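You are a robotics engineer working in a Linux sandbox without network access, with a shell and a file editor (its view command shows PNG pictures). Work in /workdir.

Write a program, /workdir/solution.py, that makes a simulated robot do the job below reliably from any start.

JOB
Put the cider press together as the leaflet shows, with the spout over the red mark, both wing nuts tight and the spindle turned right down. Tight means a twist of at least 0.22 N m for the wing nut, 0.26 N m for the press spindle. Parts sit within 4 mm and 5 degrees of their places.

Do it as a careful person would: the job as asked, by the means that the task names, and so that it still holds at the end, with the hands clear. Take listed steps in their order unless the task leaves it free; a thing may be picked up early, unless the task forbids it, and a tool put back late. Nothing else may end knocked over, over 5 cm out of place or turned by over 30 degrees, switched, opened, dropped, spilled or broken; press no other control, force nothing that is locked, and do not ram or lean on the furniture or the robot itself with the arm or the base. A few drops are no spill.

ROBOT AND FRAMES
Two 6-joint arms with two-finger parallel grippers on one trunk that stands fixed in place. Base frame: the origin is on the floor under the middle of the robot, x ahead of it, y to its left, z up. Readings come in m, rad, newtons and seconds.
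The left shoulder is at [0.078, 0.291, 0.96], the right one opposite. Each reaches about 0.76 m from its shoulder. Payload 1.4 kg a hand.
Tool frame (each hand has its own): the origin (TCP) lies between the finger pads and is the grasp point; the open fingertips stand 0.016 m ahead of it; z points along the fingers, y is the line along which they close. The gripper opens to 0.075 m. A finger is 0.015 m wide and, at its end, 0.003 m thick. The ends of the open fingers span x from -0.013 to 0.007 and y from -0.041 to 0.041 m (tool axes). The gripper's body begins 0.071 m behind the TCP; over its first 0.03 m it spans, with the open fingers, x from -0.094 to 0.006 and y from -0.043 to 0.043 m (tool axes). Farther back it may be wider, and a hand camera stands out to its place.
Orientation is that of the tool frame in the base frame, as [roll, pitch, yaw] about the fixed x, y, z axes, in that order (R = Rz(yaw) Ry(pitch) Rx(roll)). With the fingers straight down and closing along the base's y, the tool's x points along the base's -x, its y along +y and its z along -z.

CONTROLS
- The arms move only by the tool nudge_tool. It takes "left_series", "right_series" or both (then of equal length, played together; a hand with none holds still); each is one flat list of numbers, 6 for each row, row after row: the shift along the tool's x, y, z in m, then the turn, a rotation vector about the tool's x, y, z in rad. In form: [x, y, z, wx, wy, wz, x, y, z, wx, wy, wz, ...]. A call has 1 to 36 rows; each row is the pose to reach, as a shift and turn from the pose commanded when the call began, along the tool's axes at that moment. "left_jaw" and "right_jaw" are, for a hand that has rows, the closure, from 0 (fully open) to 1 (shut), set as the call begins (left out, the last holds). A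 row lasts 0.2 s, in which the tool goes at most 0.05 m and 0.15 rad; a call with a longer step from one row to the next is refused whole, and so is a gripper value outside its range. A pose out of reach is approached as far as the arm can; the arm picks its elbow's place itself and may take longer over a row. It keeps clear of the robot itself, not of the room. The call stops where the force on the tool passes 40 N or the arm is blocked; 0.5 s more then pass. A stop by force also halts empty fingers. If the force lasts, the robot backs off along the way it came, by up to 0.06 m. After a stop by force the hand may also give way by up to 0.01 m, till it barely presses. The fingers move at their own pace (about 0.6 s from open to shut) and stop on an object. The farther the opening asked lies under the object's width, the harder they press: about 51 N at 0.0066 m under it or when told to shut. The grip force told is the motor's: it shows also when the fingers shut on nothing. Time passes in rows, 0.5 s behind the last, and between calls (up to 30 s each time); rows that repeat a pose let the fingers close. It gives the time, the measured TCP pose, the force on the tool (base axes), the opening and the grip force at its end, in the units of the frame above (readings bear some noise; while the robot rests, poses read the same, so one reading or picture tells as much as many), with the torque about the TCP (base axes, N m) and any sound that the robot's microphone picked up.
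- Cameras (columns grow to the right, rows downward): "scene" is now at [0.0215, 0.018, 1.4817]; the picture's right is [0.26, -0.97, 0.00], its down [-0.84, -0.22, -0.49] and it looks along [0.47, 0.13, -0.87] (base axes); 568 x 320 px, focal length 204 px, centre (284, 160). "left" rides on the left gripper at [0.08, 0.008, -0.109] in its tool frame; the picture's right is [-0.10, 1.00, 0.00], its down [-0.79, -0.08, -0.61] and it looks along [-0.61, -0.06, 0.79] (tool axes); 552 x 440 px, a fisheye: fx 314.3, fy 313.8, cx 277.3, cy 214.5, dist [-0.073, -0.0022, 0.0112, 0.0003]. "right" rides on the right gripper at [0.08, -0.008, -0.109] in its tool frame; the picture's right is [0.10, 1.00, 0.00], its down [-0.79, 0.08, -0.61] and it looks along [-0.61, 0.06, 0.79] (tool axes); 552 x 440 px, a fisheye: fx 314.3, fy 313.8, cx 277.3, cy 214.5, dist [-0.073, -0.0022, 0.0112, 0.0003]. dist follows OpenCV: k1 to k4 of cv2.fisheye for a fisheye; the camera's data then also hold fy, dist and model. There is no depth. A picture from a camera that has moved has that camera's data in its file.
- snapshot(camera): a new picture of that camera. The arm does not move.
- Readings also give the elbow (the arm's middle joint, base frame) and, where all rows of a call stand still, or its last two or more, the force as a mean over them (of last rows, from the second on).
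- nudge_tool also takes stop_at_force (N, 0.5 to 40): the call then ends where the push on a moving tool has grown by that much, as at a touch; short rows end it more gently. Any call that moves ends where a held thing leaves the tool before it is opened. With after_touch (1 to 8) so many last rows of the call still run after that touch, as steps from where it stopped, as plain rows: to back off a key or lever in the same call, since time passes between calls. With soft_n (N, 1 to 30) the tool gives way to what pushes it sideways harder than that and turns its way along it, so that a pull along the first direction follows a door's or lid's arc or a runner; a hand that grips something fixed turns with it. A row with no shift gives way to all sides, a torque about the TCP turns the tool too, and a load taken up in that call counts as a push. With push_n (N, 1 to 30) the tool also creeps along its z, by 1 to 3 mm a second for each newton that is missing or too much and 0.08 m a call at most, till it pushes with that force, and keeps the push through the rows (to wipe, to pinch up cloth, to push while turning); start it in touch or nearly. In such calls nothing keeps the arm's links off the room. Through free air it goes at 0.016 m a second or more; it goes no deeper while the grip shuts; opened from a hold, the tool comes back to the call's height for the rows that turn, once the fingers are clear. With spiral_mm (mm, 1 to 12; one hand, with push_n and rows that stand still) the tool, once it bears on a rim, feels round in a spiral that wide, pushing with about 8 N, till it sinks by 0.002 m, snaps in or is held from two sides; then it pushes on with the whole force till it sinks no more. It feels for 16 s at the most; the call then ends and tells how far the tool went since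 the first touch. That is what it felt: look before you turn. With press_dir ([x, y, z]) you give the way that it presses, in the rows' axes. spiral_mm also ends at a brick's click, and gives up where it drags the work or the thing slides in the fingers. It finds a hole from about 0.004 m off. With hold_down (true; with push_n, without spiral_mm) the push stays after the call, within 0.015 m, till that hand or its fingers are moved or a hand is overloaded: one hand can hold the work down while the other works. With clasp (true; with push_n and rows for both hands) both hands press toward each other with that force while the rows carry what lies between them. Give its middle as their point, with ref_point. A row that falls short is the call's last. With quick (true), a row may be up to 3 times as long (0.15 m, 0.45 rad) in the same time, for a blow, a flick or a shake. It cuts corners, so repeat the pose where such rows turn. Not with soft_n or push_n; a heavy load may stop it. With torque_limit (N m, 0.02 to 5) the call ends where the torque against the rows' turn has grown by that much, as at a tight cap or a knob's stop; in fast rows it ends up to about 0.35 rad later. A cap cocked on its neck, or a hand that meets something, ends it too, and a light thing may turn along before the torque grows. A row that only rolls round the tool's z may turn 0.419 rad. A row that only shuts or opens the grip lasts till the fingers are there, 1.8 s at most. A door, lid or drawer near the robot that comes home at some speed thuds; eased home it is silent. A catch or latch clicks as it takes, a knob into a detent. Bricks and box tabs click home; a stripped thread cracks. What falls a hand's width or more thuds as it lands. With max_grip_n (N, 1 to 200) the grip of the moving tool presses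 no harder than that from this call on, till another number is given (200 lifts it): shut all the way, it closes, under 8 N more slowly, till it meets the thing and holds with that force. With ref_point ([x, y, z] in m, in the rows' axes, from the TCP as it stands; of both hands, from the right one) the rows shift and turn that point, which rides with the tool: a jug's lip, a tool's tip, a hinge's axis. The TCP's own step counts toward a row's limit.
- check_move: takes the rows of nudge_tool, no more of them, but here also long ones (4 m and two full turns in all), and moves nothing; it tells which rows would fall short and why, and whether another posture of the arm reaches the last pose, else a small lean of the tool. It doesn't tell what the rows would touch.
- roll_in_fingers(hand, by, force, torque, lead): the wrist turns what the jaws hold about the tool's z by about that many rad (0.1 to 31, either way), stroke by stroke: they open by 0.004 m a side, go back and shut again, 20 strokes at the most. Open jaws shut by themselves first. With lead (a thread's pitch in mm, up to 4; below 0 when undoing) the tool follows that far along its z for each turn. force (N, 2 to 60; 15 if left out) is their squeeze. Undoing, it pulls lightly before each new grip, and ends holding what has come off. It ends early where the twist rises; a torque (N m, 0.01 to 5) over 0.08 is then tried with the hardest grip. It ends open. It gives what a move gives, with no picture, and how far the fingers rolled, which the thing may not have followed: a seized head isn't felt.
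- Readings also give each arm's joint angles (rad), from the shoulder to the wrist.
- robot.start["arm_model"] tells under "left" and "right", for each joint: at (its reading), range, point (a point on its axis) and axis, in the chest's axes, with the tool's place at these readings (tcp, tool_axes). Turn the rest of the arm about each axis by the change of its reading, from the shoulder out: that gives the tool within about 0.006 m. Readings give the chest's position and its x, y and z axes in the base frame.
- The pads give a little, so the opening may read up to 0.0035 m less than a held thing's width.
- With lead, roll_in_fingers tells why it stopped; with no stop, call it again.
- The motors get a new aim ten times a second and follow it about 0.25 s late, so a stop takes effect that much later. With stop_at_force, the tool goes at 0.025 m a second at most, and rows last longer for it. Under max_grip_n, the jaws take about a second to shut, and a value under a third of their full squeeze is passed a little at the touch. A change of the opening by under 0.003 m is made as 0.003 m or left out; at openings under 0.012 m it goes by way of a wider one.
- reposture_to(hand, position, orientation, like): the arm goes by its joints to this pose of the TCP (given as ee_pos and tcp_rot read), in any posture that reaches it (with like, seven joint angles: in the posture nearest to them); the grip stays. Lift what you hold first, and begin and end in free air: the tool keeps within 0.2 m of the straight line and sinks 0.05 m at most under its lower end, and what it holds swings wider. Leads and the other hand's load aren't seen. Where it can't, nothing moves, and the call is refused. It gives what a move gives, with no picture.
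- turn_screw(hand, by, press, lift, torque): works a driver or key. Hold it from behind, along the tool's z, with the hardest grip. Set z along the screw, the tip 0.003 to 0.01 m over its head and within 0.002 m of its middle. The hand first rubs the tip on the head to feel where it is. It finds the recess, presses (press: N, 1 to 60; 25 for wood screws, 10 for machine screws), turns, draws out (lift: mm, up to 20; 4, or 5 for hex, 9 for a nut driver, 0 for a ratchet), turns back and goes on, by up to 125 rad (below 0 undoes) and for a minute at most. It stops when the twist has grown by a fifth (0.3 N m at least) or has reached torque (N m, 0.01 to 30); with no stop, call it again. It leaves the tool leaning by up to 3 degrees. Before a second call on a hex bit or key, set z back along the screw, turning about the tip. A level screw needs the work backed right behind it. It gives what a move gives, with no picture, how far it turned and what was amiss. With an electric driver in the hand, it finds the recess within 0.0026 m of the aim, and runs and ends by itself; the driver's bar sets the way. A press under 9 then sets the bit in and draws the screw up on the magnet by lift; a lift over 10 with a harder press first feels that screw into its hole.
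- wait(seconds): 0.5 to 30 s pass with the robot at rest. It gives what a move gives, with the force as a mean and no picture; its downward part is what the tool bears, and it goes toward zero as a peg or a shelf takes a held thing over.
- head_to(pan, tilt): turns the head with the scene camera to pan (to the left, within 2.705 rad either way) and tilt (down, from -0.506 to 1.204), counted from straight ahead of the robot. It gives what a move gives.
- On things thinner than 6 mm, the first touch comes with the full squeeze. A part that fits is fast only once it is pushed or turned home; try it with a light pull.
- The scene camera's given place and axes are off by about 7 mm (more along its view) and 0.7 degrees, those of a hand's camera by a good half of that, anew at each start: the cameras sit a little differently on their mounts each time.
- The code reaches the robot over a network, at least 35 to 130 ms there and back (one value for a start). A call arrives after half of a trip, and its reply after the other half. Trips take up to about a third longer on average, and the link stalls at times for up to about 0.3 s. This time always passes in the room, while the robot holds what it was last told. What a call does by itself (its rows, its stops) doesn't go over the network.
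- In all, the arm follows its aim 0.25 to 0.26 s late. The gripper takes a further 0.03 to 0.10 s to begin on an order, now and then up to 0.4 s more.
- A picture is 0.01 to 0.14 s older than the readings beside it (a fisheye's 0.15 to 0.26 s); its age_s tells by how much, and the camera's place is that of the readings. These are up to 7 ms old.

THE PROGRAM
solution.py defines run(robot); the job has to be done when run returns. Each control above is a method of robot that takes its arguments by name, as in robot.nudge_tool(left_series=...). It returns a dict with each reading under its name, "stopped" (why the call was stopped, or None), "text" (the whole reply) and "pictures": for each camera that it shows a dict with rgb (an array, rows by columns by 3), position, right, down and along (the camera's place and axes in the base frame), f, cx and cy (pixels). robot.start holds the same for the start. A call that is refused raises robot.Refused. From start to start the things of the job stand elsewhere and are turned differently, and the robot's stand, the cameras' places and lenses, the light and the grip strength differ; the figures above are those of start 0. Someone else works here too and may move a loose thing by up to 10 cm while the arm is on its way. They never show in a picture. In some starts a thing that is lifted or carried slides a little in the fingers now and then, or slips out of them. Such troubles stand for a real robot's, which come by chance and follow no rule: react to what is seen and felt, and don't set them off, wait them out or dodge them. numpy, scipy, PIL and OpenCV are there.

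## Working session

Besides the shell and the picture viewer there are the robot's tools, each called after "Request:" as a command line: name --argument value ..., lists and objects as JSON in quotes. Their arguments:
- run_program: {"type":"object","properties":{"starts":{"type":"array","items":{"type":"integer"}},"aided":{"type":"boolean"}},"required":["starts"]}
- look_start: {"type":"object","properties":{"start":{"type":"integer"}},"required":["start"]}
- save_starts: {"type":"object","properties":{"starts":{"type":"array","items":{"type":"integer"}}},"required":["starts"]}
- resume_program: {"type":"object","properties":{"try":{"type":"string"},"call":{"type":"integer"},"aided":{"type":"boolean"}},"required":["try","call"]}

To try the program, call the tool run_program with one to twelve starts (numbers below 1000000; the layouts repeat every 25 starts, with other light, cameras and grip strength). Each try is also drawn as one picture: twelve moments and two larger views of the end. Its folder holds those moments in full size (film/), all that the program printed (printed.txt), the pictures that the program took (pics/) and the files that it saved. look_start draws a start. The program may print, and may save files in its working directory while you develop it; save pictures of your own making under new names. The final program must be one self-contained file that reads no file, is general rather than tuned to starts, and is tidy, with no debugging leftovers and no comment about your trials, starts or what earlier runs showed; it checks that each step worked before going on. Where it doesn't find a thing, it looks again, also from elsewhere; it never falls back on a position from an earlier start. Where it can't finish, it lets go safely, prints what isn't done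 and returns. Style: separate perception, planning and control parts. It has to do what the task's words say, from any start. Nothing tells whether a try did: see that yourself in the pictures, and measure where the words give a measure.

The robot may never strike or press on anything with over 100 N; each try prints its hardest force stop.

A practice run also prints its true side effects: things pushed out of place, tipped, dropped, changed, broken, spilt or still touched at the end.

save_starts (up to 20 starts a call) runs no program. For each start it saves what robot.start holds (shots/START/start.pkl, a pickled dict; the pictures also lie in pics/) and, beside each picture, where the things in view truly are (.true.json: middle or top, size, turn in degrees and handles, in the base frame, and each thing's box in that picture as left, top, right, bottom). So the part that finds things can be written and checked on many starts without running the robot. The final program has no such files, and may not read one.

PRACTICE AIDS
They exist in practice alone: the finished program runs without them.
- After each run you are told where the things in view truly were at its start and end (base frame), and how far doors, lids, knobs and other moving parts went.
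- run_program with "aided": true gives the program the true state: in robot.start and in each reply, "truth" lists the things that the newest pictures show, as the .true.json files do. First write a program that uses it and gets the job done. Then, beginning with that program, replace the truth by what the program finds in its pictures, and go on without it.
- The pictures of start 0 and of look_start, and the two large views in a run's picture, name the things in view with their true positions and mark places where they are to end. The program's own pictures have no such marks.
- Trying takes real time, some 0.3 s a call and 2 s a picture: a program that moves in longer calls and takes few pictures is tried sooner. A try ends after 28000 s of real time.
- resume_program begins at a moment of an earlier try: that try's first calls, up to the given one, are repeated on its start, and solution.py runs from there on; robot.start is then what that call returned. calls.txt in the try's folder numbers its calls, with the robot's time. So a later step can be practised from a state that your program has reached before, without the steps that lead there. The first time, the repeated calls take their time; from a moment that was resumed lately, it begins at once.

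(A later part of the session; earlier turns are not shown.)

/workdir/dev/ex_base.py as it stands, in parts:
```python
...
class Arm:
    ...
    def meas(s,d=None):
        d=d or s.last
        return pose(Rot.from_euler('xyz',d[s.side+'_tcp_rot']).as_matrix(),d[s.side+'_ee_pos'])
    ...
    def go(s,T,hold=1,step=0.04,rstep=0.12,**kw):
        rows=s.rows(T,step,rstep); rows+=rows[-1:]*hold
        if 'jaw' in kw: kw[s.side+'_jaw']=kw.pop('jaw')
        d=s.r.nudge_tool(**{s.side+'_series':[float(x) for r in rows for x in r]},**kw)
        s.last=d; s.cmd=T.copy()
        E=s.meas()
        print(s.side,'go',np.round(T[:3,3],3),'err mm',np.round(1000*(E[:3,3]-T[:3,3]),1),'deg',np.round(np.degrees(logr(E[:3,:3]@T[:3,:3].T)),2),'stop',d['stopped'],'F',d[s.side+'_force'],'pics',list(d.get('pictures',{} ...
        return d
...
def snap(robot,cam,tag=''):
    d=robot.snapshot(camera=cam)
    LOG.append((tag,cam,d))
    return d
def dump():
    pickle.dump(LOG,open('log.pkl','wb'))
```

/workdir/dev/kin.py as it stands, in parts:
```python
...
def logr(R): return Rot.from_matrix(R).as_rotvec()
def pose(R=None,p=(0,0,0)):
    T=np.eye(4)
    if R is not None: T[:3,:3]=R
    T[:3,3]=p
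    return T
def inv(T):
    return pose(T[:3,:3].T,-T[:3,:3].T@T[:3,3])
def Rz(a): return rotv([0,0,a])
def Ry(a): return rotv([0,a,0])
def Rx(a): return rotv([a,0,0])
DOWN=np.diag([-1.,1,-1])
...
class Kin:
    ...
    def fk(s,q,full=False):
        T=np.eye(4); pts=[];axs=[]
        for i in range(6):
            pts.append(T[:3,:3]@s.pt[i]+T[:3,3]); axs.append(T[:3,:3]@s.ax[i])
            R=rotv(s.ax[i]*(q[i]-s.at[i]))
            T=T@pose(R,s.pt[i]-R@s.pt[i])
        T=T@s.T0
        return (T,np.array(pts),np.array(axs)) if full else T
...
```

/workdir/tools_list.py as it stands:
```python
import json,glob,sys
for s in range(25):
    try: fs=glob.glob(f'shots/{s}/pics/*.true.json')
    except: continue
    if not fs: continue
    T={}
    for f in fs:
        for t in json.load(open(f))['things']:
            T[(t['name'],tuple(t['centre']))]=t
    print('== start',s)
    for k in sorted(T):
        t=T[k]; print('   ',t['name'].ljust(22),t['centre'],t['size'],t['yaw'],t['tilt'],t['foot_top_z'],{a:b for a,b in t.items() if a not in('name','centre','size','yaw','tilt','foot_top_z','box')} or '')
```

View /workdir/view/b.png

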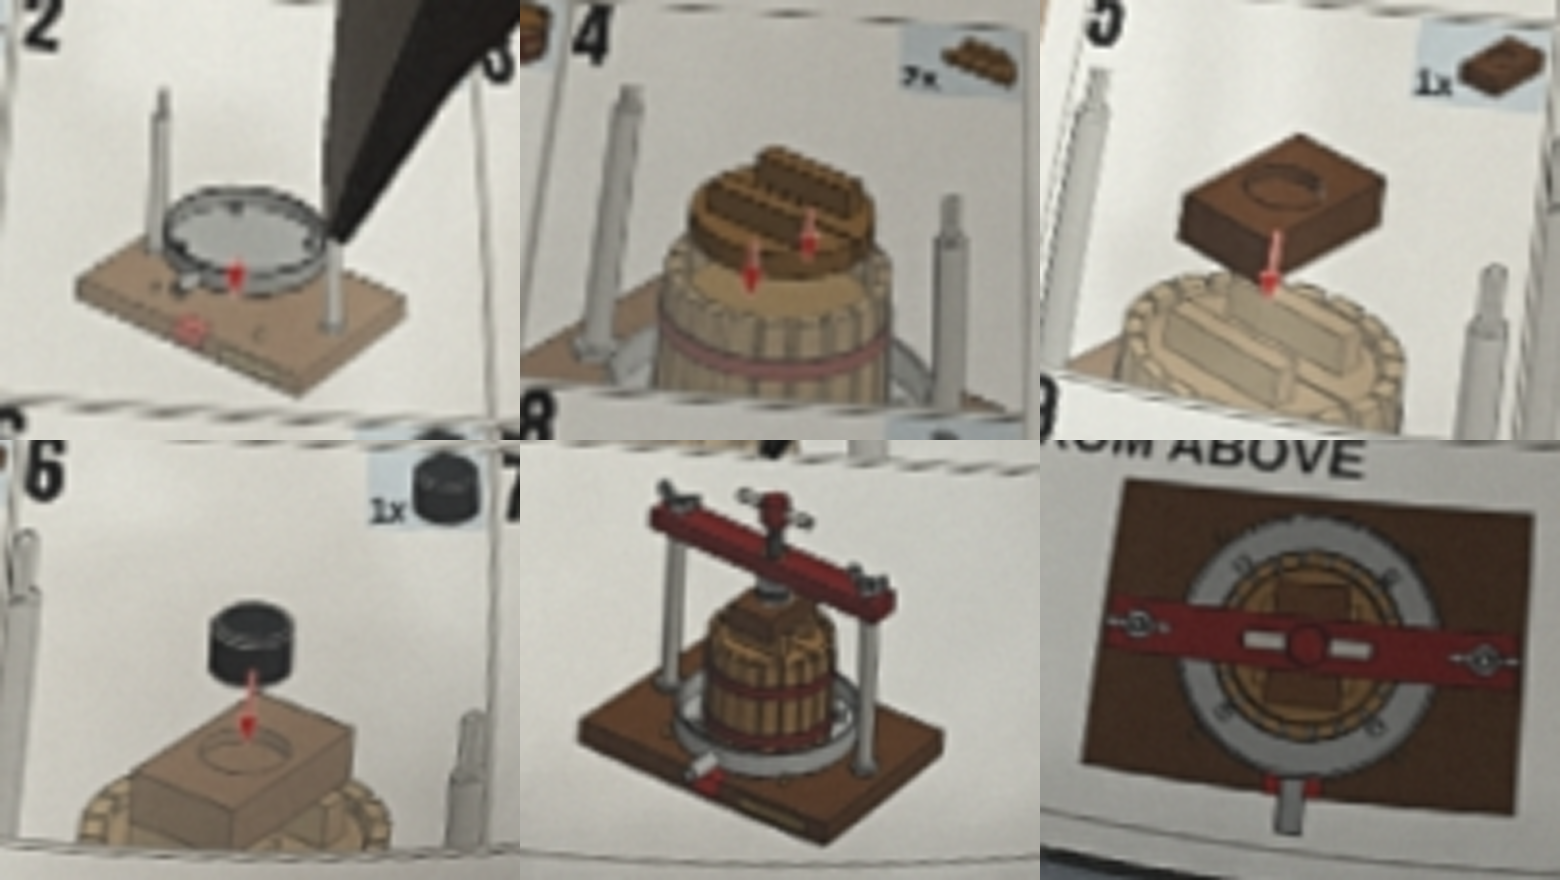

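View /workdir/runs/004_start1/film.png

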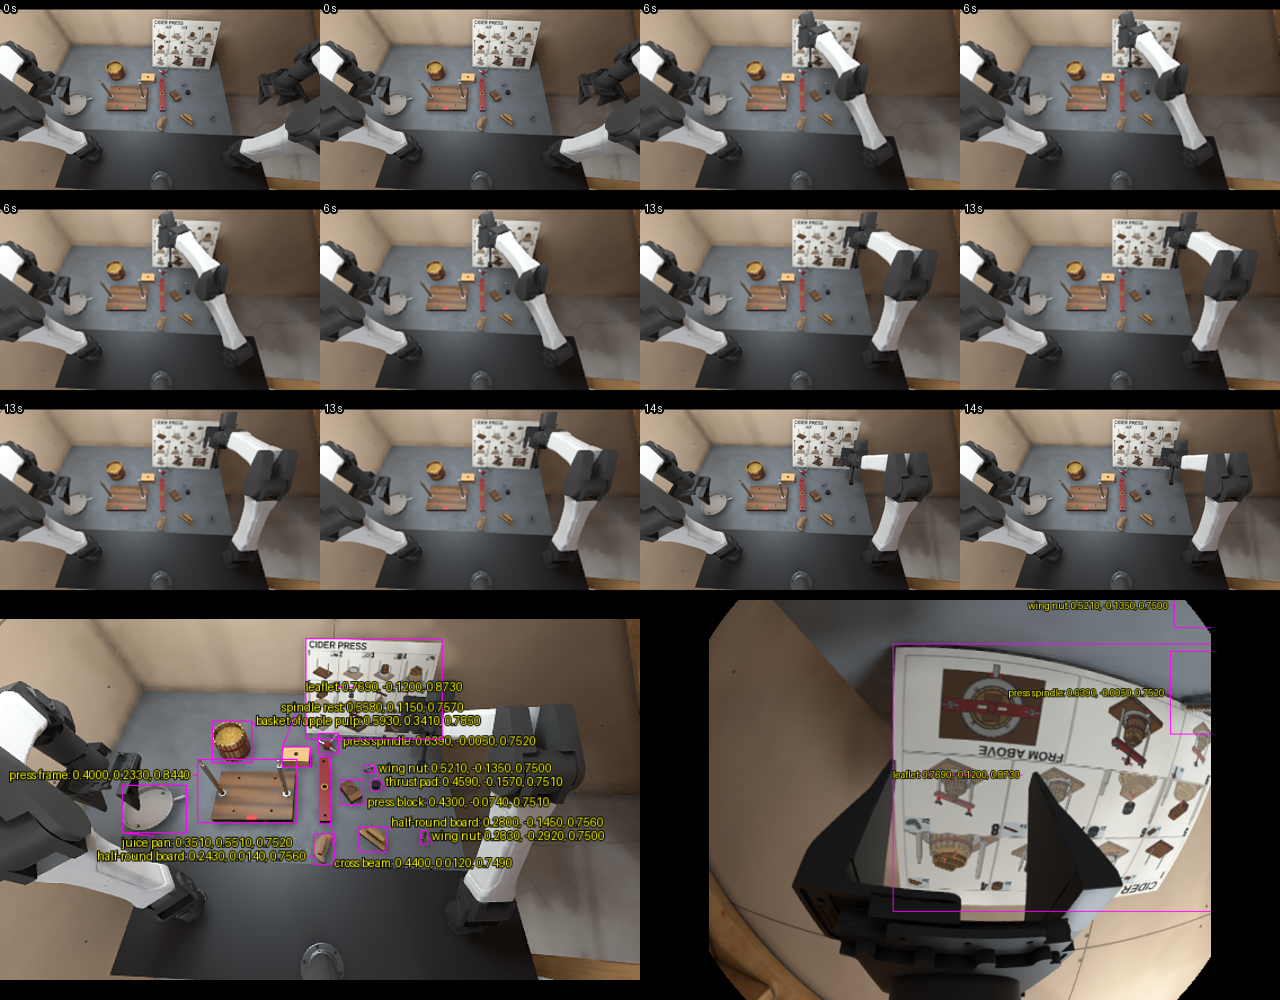

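```bash
cd /workdir
cat > dev/ex2.py <<'E'
def run(robot):
    R=Arm(robot,'right'); L=Arm(robot,'left')
    def look(A,p,yaw=0,pitch=0,tag=''):
        A.go(pose(Rz(yaw)@Ry(pitch)@DOWN,p),hold=2)
        d=snap(robot,A.side,tag); d['read']=A.last
    def up(A,z=0.99):
        T=A.cmd.copy(); T[2,3]=z; A.go(T)
    R.go(pose(DOWN,[0.283,-0.292,0.9]))
    look(R,[0.283,-0.292,0.785],0,0,'nut')
    look(R,[0.283,-0.292,0.785],0.9,0,'nut')
    look(R,[0.283,-0.292,0.785],0.9,-0.5,'nut')
    look(R,[0.28,-0.145,0.80],0.9,0,'board')
    look(R,[0.28,-0.145,0.80],-0.6,0,'board')
    look(R,[0.26,-0.145,0.82],0,0.4,'board')
    look(R,[0.44,-0.12,0.80],0,0,'block')
    look(R,[0.46,-0.157,0.785],0.3,0,'pad')
    look(R,[0.43,-0.08,0.80],0,0.3,'block')
    look(R,[0.44,0.0,0.80],0,0,'beam')
    look(R,[0.36,0.0,0.80],0,0,'beam')
    look(R,[0.60,0.0,0.80],0,-0.3,'spindle')
    look(R,[0.58,-0.03,0.80],1.0,-0.3,'spindle')
    R.go(pose(DOWN,[0.45,-0.1,0.85])); up(R)
    look(R,[0.42,0.12,0.98],0.8,0,'frame')
    R.go(pose(DOWN,[0.3,-0.3,0.99]))
    look(L,[0.35,0.55,0.86],0,0,'pan')
    look(L,[0.40,0.53,0.80],-0.7,0,'pan')
    look(L,[0.38,0.55,0.80],0.5,0,'pan')
    up(L)
    look(L,[0.6,0.36,0.92],0,0,'basket')
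    look(L,[0.57,0.39,0.86],-0.4,-0.3,'basket')
    up(L)
    look(L,[0.42,0.233,0.99],0,0,'frame')
    look(L,[0.40,0.233,0.86],0,0,'frame')
    up(L)
    look(L,[0.40,0.335,0.97],0,-0.2,'rod')
    dump()
E
cat dev/kin.py dev/ex_base.py dev/ex2.py > solution.py
```

```text
(no output)
```

Request:
run_program --starts '[1]'

```text
start 1: the program ran to its end; ended at 57 s after 51 calls; force stops 0; side effects: none; picture: runs/005_start1/film.png
truly, at the start (base frame, m): press frame middle [0.4, 0.233, 0.844], turned -88.0 degrees; juice pan middle [0.351, 0.551, 0.752], turned 26.0 degrees; basket of apple pulp middle [0.593, 0.341, 0.785], turned 11.0 degrees; half-round board middle [0.243, 0.014, 0.756], turned -16.0 degrees; half-round board middle [0.28, -0.145, 0.756], turned -128.0 degrees; press block middle [0.43, -0.074, 0.751], turned -56.0 degrees; thrust pad middle [0.459, -0.157, 0.751], turned 153.0 degrees; cross beam middle [0.44, 0.012, 0.749], turned 3.0 degrees; wing nut middle [0.283, -0.292, 0.75], turned -16.0 degrees; wing nut middle [0.521, -0.135, 0.75], turned -60.0 degrees; press spindle middle [0.639, -0.005, 0.752], turned -119.0 degrees
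truly, at the end (base frame, m): press frame middle [0.4, 0.233, 0.844], turned -88.0 degrees; juice pan middle [0.351, 0.551, 0.752], turned 26.0 degrees; basket of apple pulp middle [0.593, 0.341, 0.785], turned 11.0 degrees; half-round board middle [0.243, 0.014, 0.756], turned -16.0 degrees; half-round board middle [0.28, -0.145, 0.756], turned -128.0 degrees; press block middle [0.43, -0.074, 0.751], turned -56.0 degrees; thrust pad middle [0.459, -0.157, 0.751], turned 153.0 degrees; cross beam middle [0.44, 0.012, 0.749], turned 3.0 degrees; wing nut middle [0.283, -0.292, 0.75], turned -16.0 degrees; wing nut middle [0.521, -0.135, 0.75], turned -60.0 degrees; press spindle middle [0.639, -0.005, 0.752], turned -119.0 degrees
 -0.1] deg [ 0.15 -0.12 -0.32] stop None F [0.4, -0.1, 0.2] pics []
right go [ 0.46  -0.157  0.785] err mm [-0.9  0.2  0.1] deg [-0.12  0.26 -0.42] stop None F [-7.5, -1.6, 1.2] pics []
right go [ 0.43 -0.08  0.8 ] err mm [ 1.9 -5.8  0.8] deg [ 0.11 -1.49  1.33] stop None F [-11.0, -5.4, 1.3] pics []
right go [0.44 0.   0.8 ] err mm [-1.1 -4.4 -0.7] deg [ 0.5  -0.68  1.24] stop None F [-1.7, -0.3, -1.8] pics []
right go [0.36 0.   0.8 ] err mm [-0.8 -6.9 -3.6] deg [-0.02 -0.69  1.58] stop None F [4.9, 4.0, -1.1] pics []
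right go [0.6 0.  0.8] err mm [-96.6  -0.6   2. ] deg [0.66 5.45 0.9 ] stop None F [-0.4, -0.5, 0.0] pics []
right go [ 0.58 -0.03  0.8 ] err mm [-97.2  -4.7  -0.3] deg [0.09 5.83 0.9 ] stop None F [0.8, 0.7, -2.7] pics []
right go [ 0.45 -0.1   0.85] err mm [-89.8  -7.1  14.4] deg [0.14 5.73 1.4 ] stop None F [-1.9, -1.6, -1.7] pics []
right go [ 0.45 -0.1   0.99] err mm [-79.8  -8.3 -19.6] deg [0.28 5.5  0.76] stop None F [-6.1, -2.5, -2.1] pics []
right go [0.42 0.12 0.98] err mm [ -56.3 -209.5  -10.9] deg [ -1.47   4.94 -40.82] stop None F [-6.6, -2.8, -2.1] pics []
right go [ 0.3  -0.3   0.99] err mm [-156.9   64.    -0.7] deg [ -0.32   5.01 -22.77] stop None F [1.6, -0.1, 2.4] pics []
left go [0.35 0.55 0.86] err mm [-0.5  0.7  1.8] deg [ 0.32  0.23 -0.09] stop None F [-5.7, -2.4, 0.3] pics []
left go [0.4  0.53 0.8 ] err mm [-1.5  0.3  1.1] deg [ 0.16 -0.13  0.08] stop None F [0.6, 0.2, 2.1] pics []
left go [0.38 0.55 0.8 ] err mm [0.  0.6 1. ] deg [ 0.17 -0.24 -0.31] stop None F [-5.3, -3.5, 0.4] pics []
left go [0.38 0.55 0.99] err mm [ -0.3  -0.1 -27.5] deg [ 0.22 -0.21 -0.14] stop None F [-3.8, -2.6, -2.4] pics []
left go [0.6  0.36 0.92] err mm [-155.3  133.2   21.5] deg [ 0.3  -1.17 20.09] stop None F [-11.4, -5.0, -3.8] pics []
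left go [0.57 0.39 0.86] err mm [-168.1  121.9   19.4] deg [ 0.33 -0.19 20.53] stop None F [5.6, 3.5, -0.7] pics []
left go [0.57 0.39 0.99] err mm [-168.   121.1   19.8] deg [ 0.56 -0.66 20.52] stop None F [-4.5, -2.9, -3.1] pics []
left go [0.42  0.233 0.99 ] err mm [-101.5   81.2   18.5] deg [ 0.13 -0.62 19.97] stop None F [-1.7, 0.1, -0.6] pics []
left go [0.4   0.233 0.86 ] err mm [-102.2   73.    19.3] deg [ 0.1  -0.39 20.09] stop None F [-0.1, 1.2, 2.1] pics []
left go [0.4   0.233 0.99 ] err mm [-102.    71.5   17.9] deg [ 0.09 -0.39 20.03] stop None F [-1.3, -0.3, -2.7] pics []
left go [0.4   0.335 0.97 ] err mm [-138.8   65.9   19.2] deg [ 0.55 -0.31 20.82] stop None F [2.9, 0.5, 1.9] pics []
```

```bash
cd /workdir; head -12 runs/005_start1/printed.txt; python3 - <<'E'
import pickle,cv2,numpy as np
L=pickle.load(open('/workdir/runs/005_start1/log.pkl','rb'))
ims=[cv2.resize(d['pictures'][c]['rgb'][:260,96:456,::-1],None,fx=1.5,fy=1.5,interpolation=cv2.INTER_CUBIC) for _,c,d in L]
print([t for t,_,_ in L])
cv2.imwrite('view/a.png',np.vstack([np.hstack(ims[i:i+3]) for i in (0,3,6)]))
g=[ims[i] for i in (9,10,14,15,16,20)]
cv2.imwrite('view/b.png',np.vstack([np.hstack(g[i:i+3]) for i in (0,3)]))
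E
```

```text
right go [ 0.283 -0.292  0.9  ] err mm [0.1 1.5 0.1] deg [-0.02 -0.    0.38] stop None F [0.9, 0.2, 1.8] pics []
right go [ 0.283 -0.292  0.785] err mm [ 0.7  0.2 -0.3] deg [-0.02 -0.11  0.09] stop None F [-0.4, 1.1, 2.7] pics []
right go [ 0.283 -0.292  0.785] err mm [ 0.  -0.4 -0.3] deg [ 0.13  0.16 -0.48] stop None F [2.2, -0.4, -0.7] pics []
right go [ 0.283 -0.292  0.785] err mm [-1.1 -0.9 -0.1] deg [-0.28  0.2  -0.55] stop None F [2.8, -0.6, -2.2] pics []
right go [ 0.28  -0.145  0.8  ] err mm [-0.2  0.1  0.5] deg [ 0.28 -0.11  0.44] stop None F [-2.9, -1.9, 1.5] pics []
right go [ 0.28  -0.145  0.8  ] err mm [-0.9 -0.2 -0.2] deg [-0.27  0.18  0.6 ] stop None F [1.9, 2.0, -0.9] pics []
right go [ 0.26  -0.145  0.82 ] err mm [ 1.9  0.1 -0.5] deg [-0.08 -0.4  -0.06] stop None F [-3.3, -3.3, 1.1] pics []
right go [ 0.44 -0.12  0.8 ] err mm [ 0.1  0.3 -0.1] deg [ 0.15 -0.12 -0.32] stop None F [0.4, -0.1, 0.2] pics []
right go [ 0.46  -0.157  0.785] err mm [-0.9  0.2  0.1] deg [-0.12  0.26 -0.42] stop None F [-7.5, -1.6, 1.2] pics []
right go [ 0.43 -0.08  0.8 ] err mm [ 1.9 -5.8  0.8] deg [ 0.11 -1.49  1.33] stop None F [-11.0, -5.4, 1.3] pics []
right go [0.44 0.   0.8 ] err mm [-1.1 -4.4 -0.7] deg [ 0.5  -0.68  1.24] stop None F [-1.7, -0.3, -1.8] pics []
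right go [0.36 0.   0.8 ] err mm [-0.8 -6.9 -3.6] deg [-0.02 -0.69  1.58] stop None F [4.9, 4.0, -1.1] pics []
['nut', 'nut', 'nut', 'board', 'board', 'board', 'block', 'pad', 'block', 'beam', 'beam', 'spindle', 'spindle', 'frame', 'pan', 'pan', 'pan', 'basket', 'basket', 'frame', 'frame', 'rod']
```

View /workdir/view/a.png

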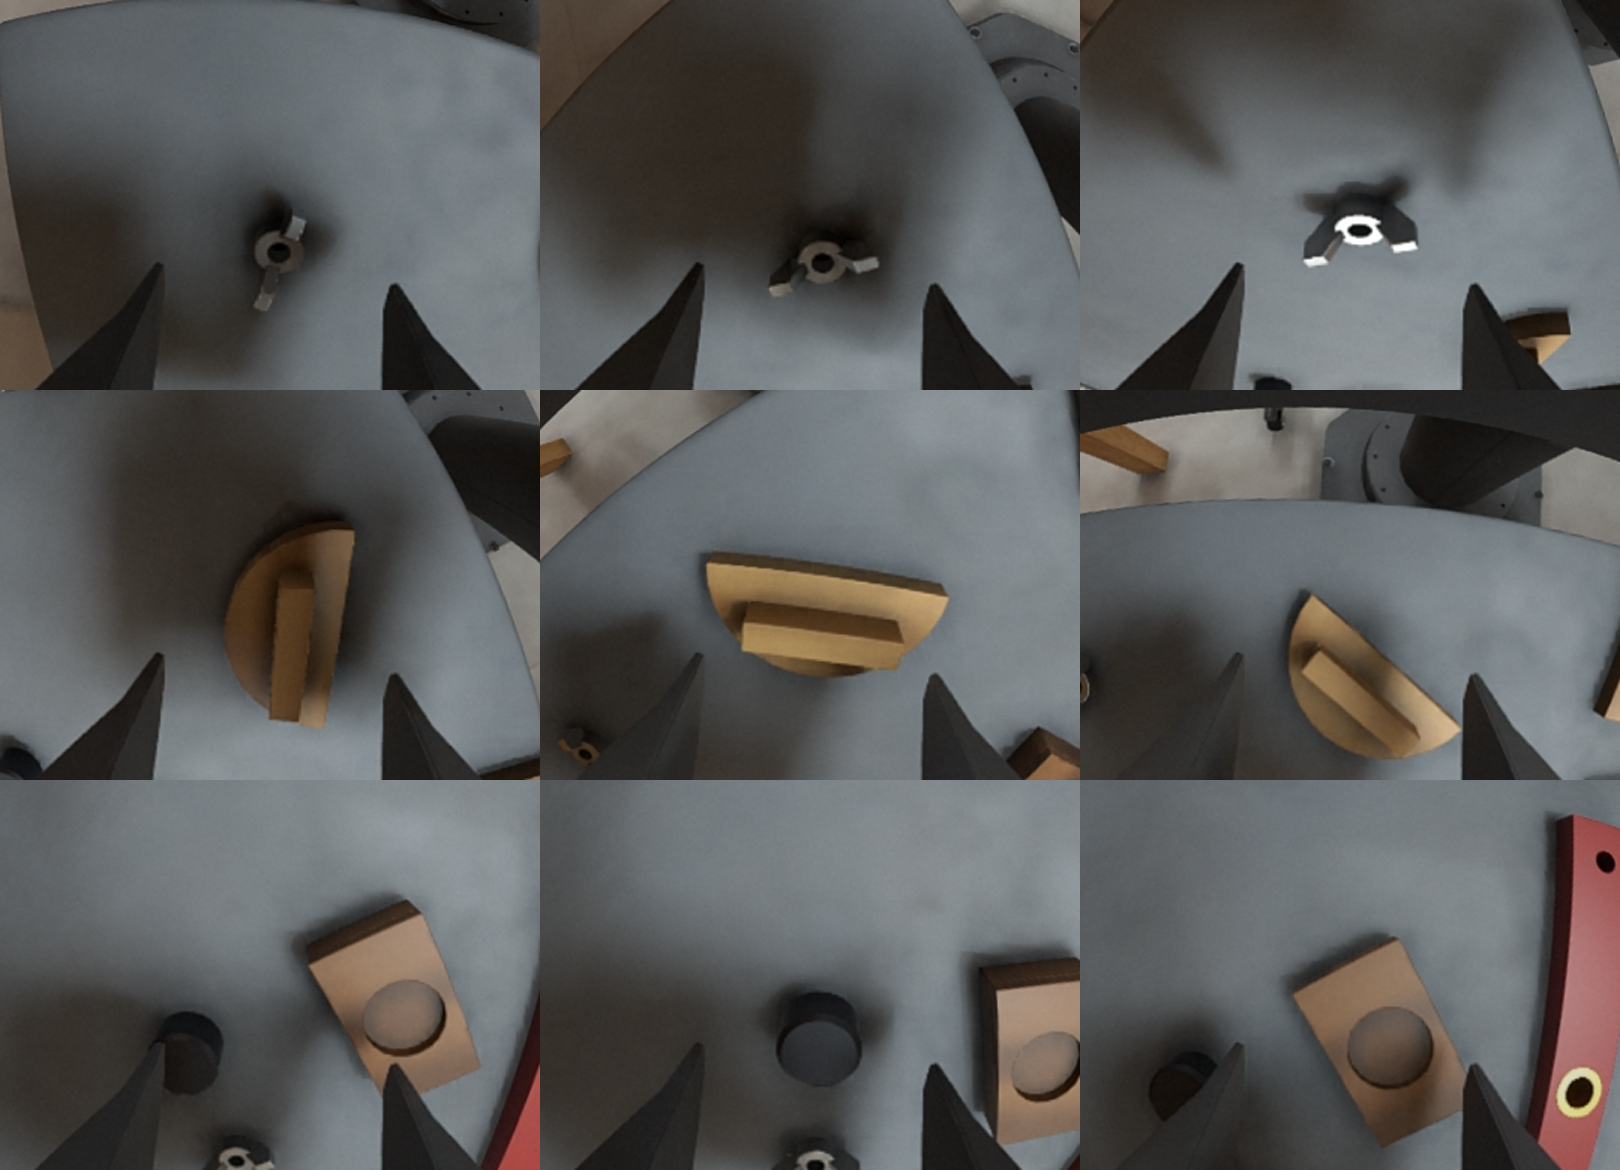

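View /workdir/view/b.png

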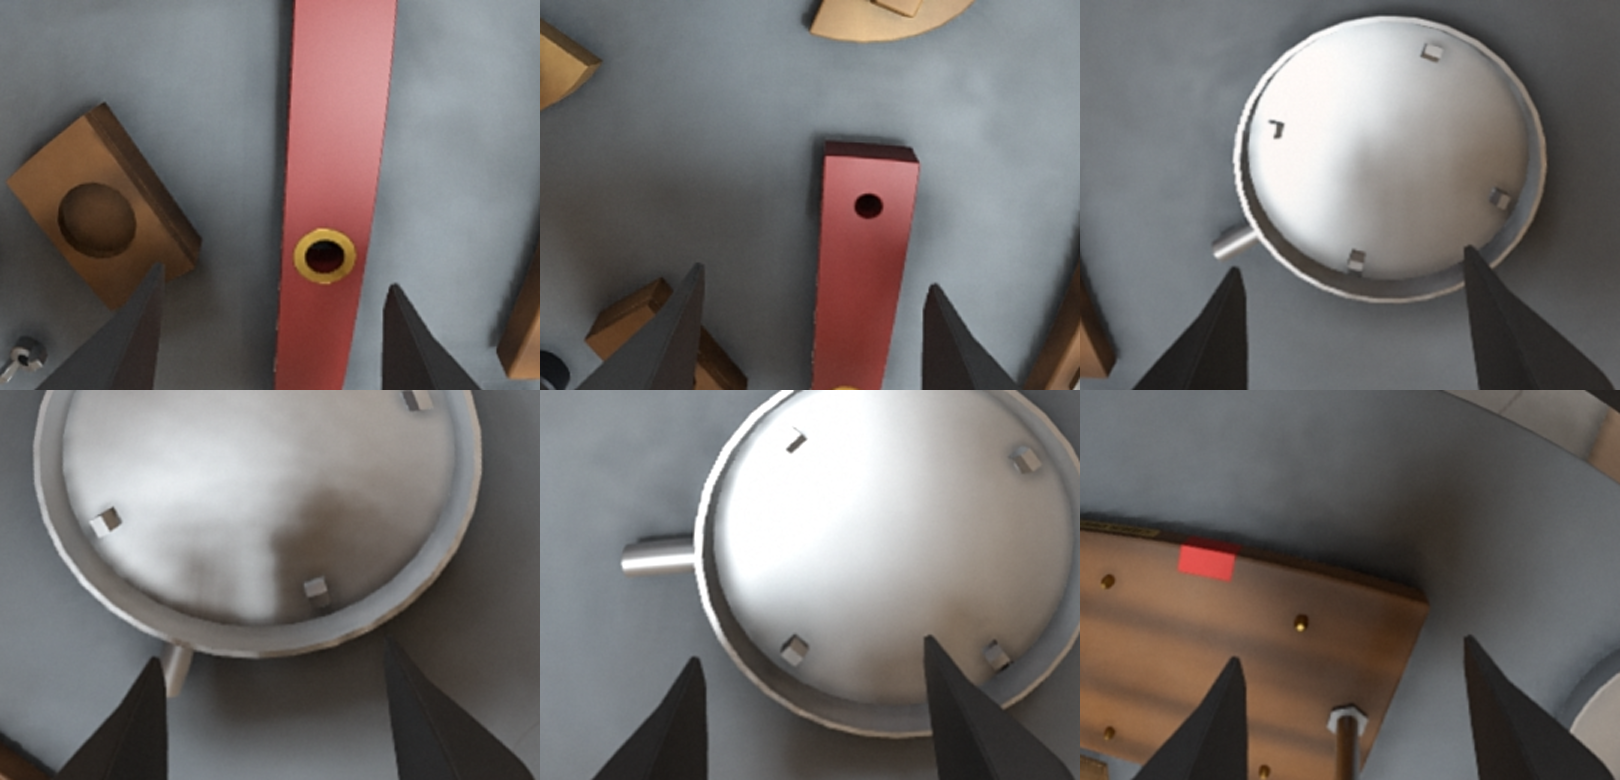

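```bash
cd /workdir; which gcc g++ cc clang tcc; lscpu | grep -E "Model name|Flags" | cut -c1-600; cat >> dev/kin.py <<'E'

class IK:
    """closed form; q in the robot's own joint convention"""
    LO=np.array([-2.583,-1.5359,0.0349,-1.5359,0.0349,-2.0595]); HI=np.array([3.019,2.0595,3.0543,1.5359,3.1067,2.0595])
    def __init__(s,side):
        s.sg=1. if side=='left' else -1.
        s.base=np.array([0.06,0.3*s.sg,0.96])
    def ik(s,T):
        T=np.asarray(T); R=T[...,:3,:3]
        P=T[...,:3,3]-0.044*R[...,:,0]-0.1663*R[...,:,2]-s.base
        a=np.arctan2(P[...,1],P[...,0]); r=np.hypot(P[...,0],P[...,1])
        e=np.stack([np.cos(a),np.sin(a),0*a],-1); n=np.stack([-np.sin(a),np.cos(a),0*a],-1)
        z=R[...,:,2]; x=R[...,:,0]
        zr=(z*e).sum(-1); zn=(z*n).sum(-1)
        phi=np.arctan2(zr,z[...,2]); phi=np.where(phi<-0.5,phi+2*np.pi,phi)
        q5=np.arccos(np.clip(-s.sg*zn,-1,1))
        ex=e*np.cos(phi)[...,None]-np.array([0,0,1.])*np.sin(phi)[...,None]
        q6=-s.sg*np.arctan2((np.cross(ex,x)*z).sum(-1),(ex*x).sum(-1))
        u=r-0.02-0.0739*np.sin(phi); w=P[...,2]-0.0739*np.cos(phi)
        l1,l2,b=0.264,np.hypot(0.245,0.06),np.arctan2(0.06,0.245)
        c=(u*u+w*w-l1*l1-l2*l2)/(2*l1*l2)
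        el=np.arccos(np.clip(c,-1,1))
        q2=np.arctan2(u,w)-np.arctan2(l2*np.sin(el),l1+l2*np.cos(el))
        q3=el+b
        q=np.stack([-s.sg*a,q2,q3,phi-q2-q3,q5,q6],-1)
        margin=np.minimum(np.minimum(q-s.LO,s.HI-q).min(-1),np.where(c<1,el-0.25,-0.25-(c-1)))
        return q,margin
E
python3 - <<'E'
import sys,pickle,json; sys.path.insert(0,'/workdir/dev')
from kin import *
np.set_printoptions(precision=4,suppress=True)
d=pickle.load(open('/workdir/shots/0/start.pkl','rb'))
rng=np.random.default_rng(0)
for side in ('left','right'):
    k=Kin(d,side); I=IK(side)
    for i in range(3):
        q=np.array([0,0.5,1.3,0.8,1.57,0])+rng.uniform(-0.6,0.6,6)
        print(I.ik(k.fk(q))[0]-q)
I=IK('right')
for z in (0.75,0.80,0.85,0.9,0.95,1.0,1.05):
    out=[]
    for r in np.arange(0.2,0.74,0.05):
        ok=[l for l in range(-40,100,2) if I.ik(pose(Ry(-np.radians(l))@DOWN,[0.06+r,-0.3,z]))[1]>0.03]
        out.append(f'{r:.2f}:{ok[0] if ok else None}..{ok[-1] if ok else None}')
    print(z,' '.join(out))
E
```

```text
[ 0.0004  0.001   0.0001 -0.001  -0.      0.0001]
[ 0.0005  0.0012 -0.0009 -0.0002 -0.      0.0001]
[ 0.0002  0.0011  0.0003 -0.0014 -0.0003 -0.    ]
[-0.0004 -0.0001  0.0016 -0.0014 -0.0001  0.    ]
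[-0.0005  0.0006  0.0005 -0.001   0.     -0.0001]
[-0.0005 -0.0004  0.0022 -0.0017 -0.0002 -0.0001]
0.75 0.20:-40..30 0.25:-40..44 0.30:-40..56 0.35:-30..62 0.40:-20..66 0.45:-8..72 0.50:4..78 0.55:16..84 0.60:28..90 0.65:40..98 0.70:56..98
0.8 0.20:-40..36 0.25:-40..46 0.30:-36..60 0.35:-26..68 0.40:-18..72 0.45:-6..76 0.50:6..82 0.55:18..86 0.60:30..94 0.65:42..98 0.70:56..98
0.85 0.20:-40..46 0.25:-40..52 0.30:-30..62 0.35:-22..74 0.40:-14..78 0.45:-4..82 0.50:8..86 0.55:20..90 0.60:32..96 0.65:44..98 0.70:56..98
0.9 0.20:-38..60 0.25:-30..62 0.30:-22..70 0.35:-16..82 0.40:-8..84 0.45:0..88 0.50:12..90 0.55:24..96 0.60:34..98 0.65:46..98 0.70:58..98
0.95 0.20:-24..68 0.25:-18..74 0.30:-14..78 0.35:-8..90 0.40:0..92 0.45:6..94 0.50:18..96 0.55:28..98 0.60:38..98 0.65:50..98 0.70:62..98
1.0 0.20:-8..76 0.25:-6..88 0.30:-2..90 0.35:2..98 0.40:8..98 0.45:14..98 0.50:24..98 0.55:34..98 0.60:44..98 0.65:54..98 0.70:66..98
1.05 0.20:8..84 0.25:6..98 0.30:8..98 0.35:12..98 0.40:16..98 0.45:22..98 0.50:30..98 0.55:40..98 0.60:50..98 0.65:60..98 0.70:72..98which: no gcc in (/usr/local/sbin:/usr/local/bin:/usr/sbin:/usr/bin:/sbin:/bin)
which: no g++ in (/usr/local/sbin:/usr/local/bin:/usr/sbin:/usr/bin:/sbin:/bin)
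which: no cc in (/usr/local/sbin:/usr/local/bin:/usr/sbin:/usr/bin:/sbin:/bin)
which: no clang in (/usr/local/sbin:/usr/local/bin:/usr/sbin:/usr/bin:/sbin:/bin)
which: no tcc in (/usr/local/sbin:/usr/local/bin:/usr/sbin:/usr/bin:/sbin:/bin)
bash: lscpu: command not found
```

```bash
cd /workdir; cat >> dev/ex_base.py <<'E'
def leaned(side,p,roll=0,extra=0.0,margin=0.08,sidelean=0):
    """pose at p with the least outward lean (+extra); roll about the tool's z relative to the arm's plane"""
    I=IK(side); p=np.array(p,float); a=np.arctan2(*(p-I.base)[1::-1])
    for l in np.radians(np.arange(0,90,1.)):
        T=pose(Rz(a)@Rx(sidelean)@Ry(-l-extra)@Rz(roll)@DOWN,p)
        if I.ik(T)[1]>margin: return T
    raise RuntimeError('unreachable %s'%p)
def jgo(A,T,hold=2,dq=0.09):
    """joint-space straight move"""
    I=IK(A.side); q0=I.ik(A.cmd)[0]; q1,m=I.ik(T); assert m>0.01,m
    n=max(1,int(np.ceil(np.abs(q1-q0).max()/dq)))
    while True:
        P=[A.kin.fk(q0+(q1-q0)*k/n) for k in range(1,n)]+[T]
        Q=[A.cmd]+P
        if all(np.linalg.norm(a[:3,3]-b[:3,3])<0.045 and np.linalg.norm(logr(a[:3,:3].T@b[:3,:3]))<0.14 for a,b in zip(Q,P)): break
        n+=1
    P+=[T]*hold
    while P:
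        c,P=P[:20],P[20:]
        rows=[np.r_[(inv(A.cmd)@X)[:3,3],logr((inv(A.cmd)@X)[:3,:3])] for X in c]
        d=A.r.nudge_tool(**{A.side+'_series':[float(x) for r in rows for x in r]})
        A.last=d; A.cmd=c[-1].copy()
    E=A.meas()
    print(A.side,'jgo',np.round(T[:3,3],3),'err mm',np.round(1000*(E[:3,3]-T[:3,3]),1),'deg',np.round(np.degrees(logr(E[:3,:3]@T[:3,:3].T)),2),'stop',d['stopped'],'F',d[A.side+'_force'],[l for l in d['text'].split('\n') if ':' not in l[:40]])
    return d
E
cat > dev/ex3.py <<'E'
def run(robot):
    R=Arm(robot,'right'); L=Arm(robot,'left')
    def mv(A,p,roll=0,extra=0,sl=0): jgo(A,leaned(A.side,p,roll,extra,sidelean=sl))
    def look(A,p,roll=0,extra=0,tag='',sl=0):
        mv(A,p,roll,extra,sl)
        d=snap(robot,A.side,tag); d['read']=A.last
    mv(R,[0.5,-0.1,0.9])
    look(R,[0.625,-0.005,0.80],0,0,'spindle')
    look(R,[0.62,-0.02,0.80],0.9,0,'spindle')
    look(R,[0.62,-0.02,0.80],-0.9,0,'spindle')
    mv(R,[0.5,-0.05,0.9])
    look(R,[0.42,0.04,0.92],0,0.5,'rod')
    look(R,[0.41,0.09,0.975],0,0.2,'rod')
    look(R,[0.42,0.13,0.99],0,0.,'rod')
    rng=np.random.default_rng(1)
    for k in range(10):
        look(R,[rng.uniform(0.3,0.5),rng.uniform(-0.05,0.2),rng.uniform(1.0,1.06)],rng.uniform(-1.3,1.3),rng.uniform(0,0.2),'cal',rng.uniform(-0.3,0.3))
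    mv(R,[0.3,-0.3,0.99])
    mv(L,[0.5,0.45,0.98])
    look(L,[0.6,0.345,0.90],0,0,'basket')
    look(L,[0.60,0.36,0.87],0.8,0,'basket')
    look(L,[0.56,0.41,0.87],-0.8,0.3,'basket')
    mv(L,[0.5,0.4,1.0])
    look(L,[0.42,0.233,1.0],0,0,'frame')
    look(L,[0.39,0.233,0.86],0,0,'frame')
    look(L,[0.36,0.233,0.81],0,0.3,'frame')
    mv(L,[0.36,0.233,1.0])
    look(L,[0.40,0.335,0.975],0,0.1,'rod')
    mv(L,[0.45,0.3,1.02])
    for k in range(14):
        look(L,[rng.uniform(0.33,0.55),rng.uniform(0.1,0.4),rng.uniform(1.0,1.06)],rng.uniform(-1.5,1.5),rng.uniform(0,0.2),'cal',rng.uniform(-0.3,0.3))
    dump()
E
cat dev/kin.py dev/ex_base.py dev/ex3.py > solution.py
```

```text
(no output)
```

Request:
run_program --starts '[1]' --aided true

```text
start 1: the program ran to its end; ended at 143 s after 86 calls; force stops 0; side effects: none; picture: runs/006_start1/film.png
truly, at the start (base frame, m): press frame middle [0.4, 0.233, 0.844], turned -88.0 degrees; juice pan middle [0.351, 0.551, 0.752], turned 26.0 degrees; basket of apple pulp middle [0.593, 0.341, 0.785], turned 11.0 degrees; half-round board middle [0.243, 0.014, 0.756], turned -16.0 degrees; half-round board middle [0.28, -0.145, 0.756], turned -128.0 degrees; press block middle [0.43, -0.074, 0.751], turned -56.0 degrees; thrust pad middle [0.459, -0.157, 0.751], turned 153.0 degrees; cross beam middle [0.44, 0.012, 0.749], turned 3.0 degrees; wing nut middle [0.283, -0.292, 0.75], turned -16.0 degrees; wing nut middle [0.521, -0.135, 0.75], turned -60.0 degrees; press spindle middle [0.639, -0.005, 0.752], turned -119.0 degrees
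truly, at the end (base frame, m): press frame middle [0.4, 0.233, 0.844], turned -88.0 degrees; juice pan middle [0.351, 0.551, 0.752], turned 26.0 degrees; basket of apple pulp middle [0.593, 0.341, 0.785], turned 11.0 degrees; half-round board middle [0.243, 0.014, 0.756], turned -16.0 degrees; half-round board middle [0.28, -0.145, 0.756], turned -128.0 degrees; press block middle [0.43, -0.074, 0.751], turned -56.0 degrees; thrust pad middle [0.459, -0.157, 0.751], turned 153.0 degrees; cross beam middle [0.44, 0.012, 0.749], turned 3.0 degrees; wing nut middle [0.283, -0.292, 0.75], turned -16.0 degrees; wing nut middle [0.521, -0.135, 0.75], turned -60.0 degrees; press spindle middle [0.639, -0.005, 0.752], turned -119.0 degrees; spindle rest middle [0.558, 0.115, 0.757], turned -90.0 degrees
] ["left joints allow a turn about the tool's z of: [2.094, -2.094]"]
left jgo [0.39  0.102 1.039] err mm [ 1.9  0.2 -1.2] deg [ 0.42 -0.07 -0.46] stop None F [-0.4, 0.5, -2.3] ["left joints allow a turn about the tool's z of: [2.793, -1.396]"]
left jgo [0.377 0.292 1.048] err mm [ 0.2  0.4 -0.8] deg [-0.04 -0.04 -0.33] stop None F [1.7, 0.5, 0.8] ["left joints allow a turn about the tool's z of: [3.491, -0.698]"]
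left jgo [0.527 0.227 1.035] err mm [-0.4 -0.7 -0.4] deg [-0.5   0.08  0.16] stop None F [-5.3, 2.8, -3.0] ["left joints allow a turn about the tool's z of: [0.698, -0.349]"]
left jgo [0.512 0.366 1.04 ] err mm [-0.9 -0.1 -1.8] deg [0.28 0.19 0.02] stop None F [7.3, 1.4, 4.1] ["left joints allow a turn about the tool's z of: [1.222, -2.793]"]
left jgo [0.513 0.119 1.05 ] err mm [-2.9 -1.1 -4.2] deg [-0.16  0.53  0.17] stop None F [3.1, -1.6, 0.9] ["left joints allow a turn about the tool's z of: [1.047, -0.524]"]
left jgo [0.482 0.154 1.024] err mm [ 1.2 -2.1 -1.6] deg [-0.53  0.14  0.38] stop None F [6.3, -2.7, 2.9] ["left joints allow a turn about the tool's z of: [0.524, -0.524]"]
left jgo [0.353 0.29  1.023] err mm [-0.6  0.1 -0.1] deg [ 0.21  0.08 -0.22] stop None F [4.9, -0.1, 1.7] ["left joints allow a turn about the tool's z of: [2.793, -1.396]"]
left jgo [0.521 0.29  1.049] err mm [-0.4  0.8 -1.8] deg [0.11 0.24 0.32] stop None F [9.5, 0.9, 5.7] ["left joints allow a turn about the tool's z of: [1.571, -2.618]"]
left jgo [0.549 0.173 1.015] err mm [-1.2 -0.5 -1.7] deg [-0.39  0.06  0.21] stop None F [-3.1, 1.7, -2.9] ["left joints allow a turn about the tool's z of: [0.698, -0.175]"]
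left jgo [0.484 0.139 1.023] err mm [ 0.8  0.4 -0.8] deg [ 0.36 -0.25 -0.21] stop None F [-4.2, 0.0, -3.2] ["left joints allow a turn about the tool's z of: [1.745, -2.269]"]
left jgo [0.459 0.352 1.044] err mm [ 1.6  0.6 -0.3] deg [0.25 0.34 0.49] stop None F [7.4, 0.5, 3.8] ["left joints allow a turn about the tool's z of: [1.745, -2.443]"]
left jgo [0.354 0.161 1.017] err mm [-1.6 -1.1 -1. ] deg [-0.24  0.32  0.05] stop None F [5.0, -2.3, 1.3] ["left joints allow a turn about the tool's z of: [1.571, -2.618]"]
left jgo [0.544 0.332 1.047] err mm [ 1.1 -0.5 -0.4] deg [-0.06 -0.11 -0.23] stop None F [-7.4, -0.2, -4.2] ["left joints allow a turn about the tool's z of: [2.793, -1.396]"]
left jgo [0.482 0.25  1.005] err mm [-0.   1.1  0.2] deg [ 0.18 -0.06  0.24] stop None F [-3.1, -0.2, -3.1] ["left joints allow a turn about the tool's z of: [1.92, -2.094]"]
```

```bash
cd /workdir; python3 - <<'E'
import pickle,cv2,numpy as np
L=pickle.load(open('/workdir/runs/006_start1/log.pkl','rb'))
ims=[cv2.resize(d['pictures'][c]['rgb'][:300,76:476,::-1],None,fx=1.3,fy=1.3,interpolation=cv2.INTER_CUBIC) for _,c,d in L]
print([(i,t) for i,(t,_,_) in enumerate(L)])
g=[ims[i] for i in (0,1,2,3,4,5)]
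cv2.imwrite('view/a.png',np.vstack([np.hstack(g[i:i+3]) for i in (0,3)]))
g=[ims[i] for i in (16,17,18,19,20,22)]
cv2.imwrite('view/b.png',np.vstack([np.hstack(g[i:i+3]) for i in (0,3)]))
E
```

```text
[(0, 'spindle'), (1, 'spindle'), (2, 'spindle'), (3, 'rod'), (4, 'rod'), (5, 'rod'), (6, 'cal'), (7, 'cal'), (8, 'cal'), (9, 'cal'), (10, 'cal'), (11, 'cal'), (12, 'cal'), (13, 'cal'), (14, 'cal'), (15, 'cal'), (16, 'basket'), (17, 'basket'), (18, 'basket'), (19, 'frame'), (20, 'frame'), (21, 'frame'), (22, 'rod'), (23, 'cal'), (24, 'cal'), (25, 'cal'), (26, 'cal'), (27, 'cal'), (28, 'cal'), (29, 'cal'), (30, 'cal'), (31, 'cal'), (32, 'cal'), (33, 'cal'), (34, 'cal'), (35, 'cal'), (36, 'cal')]
```

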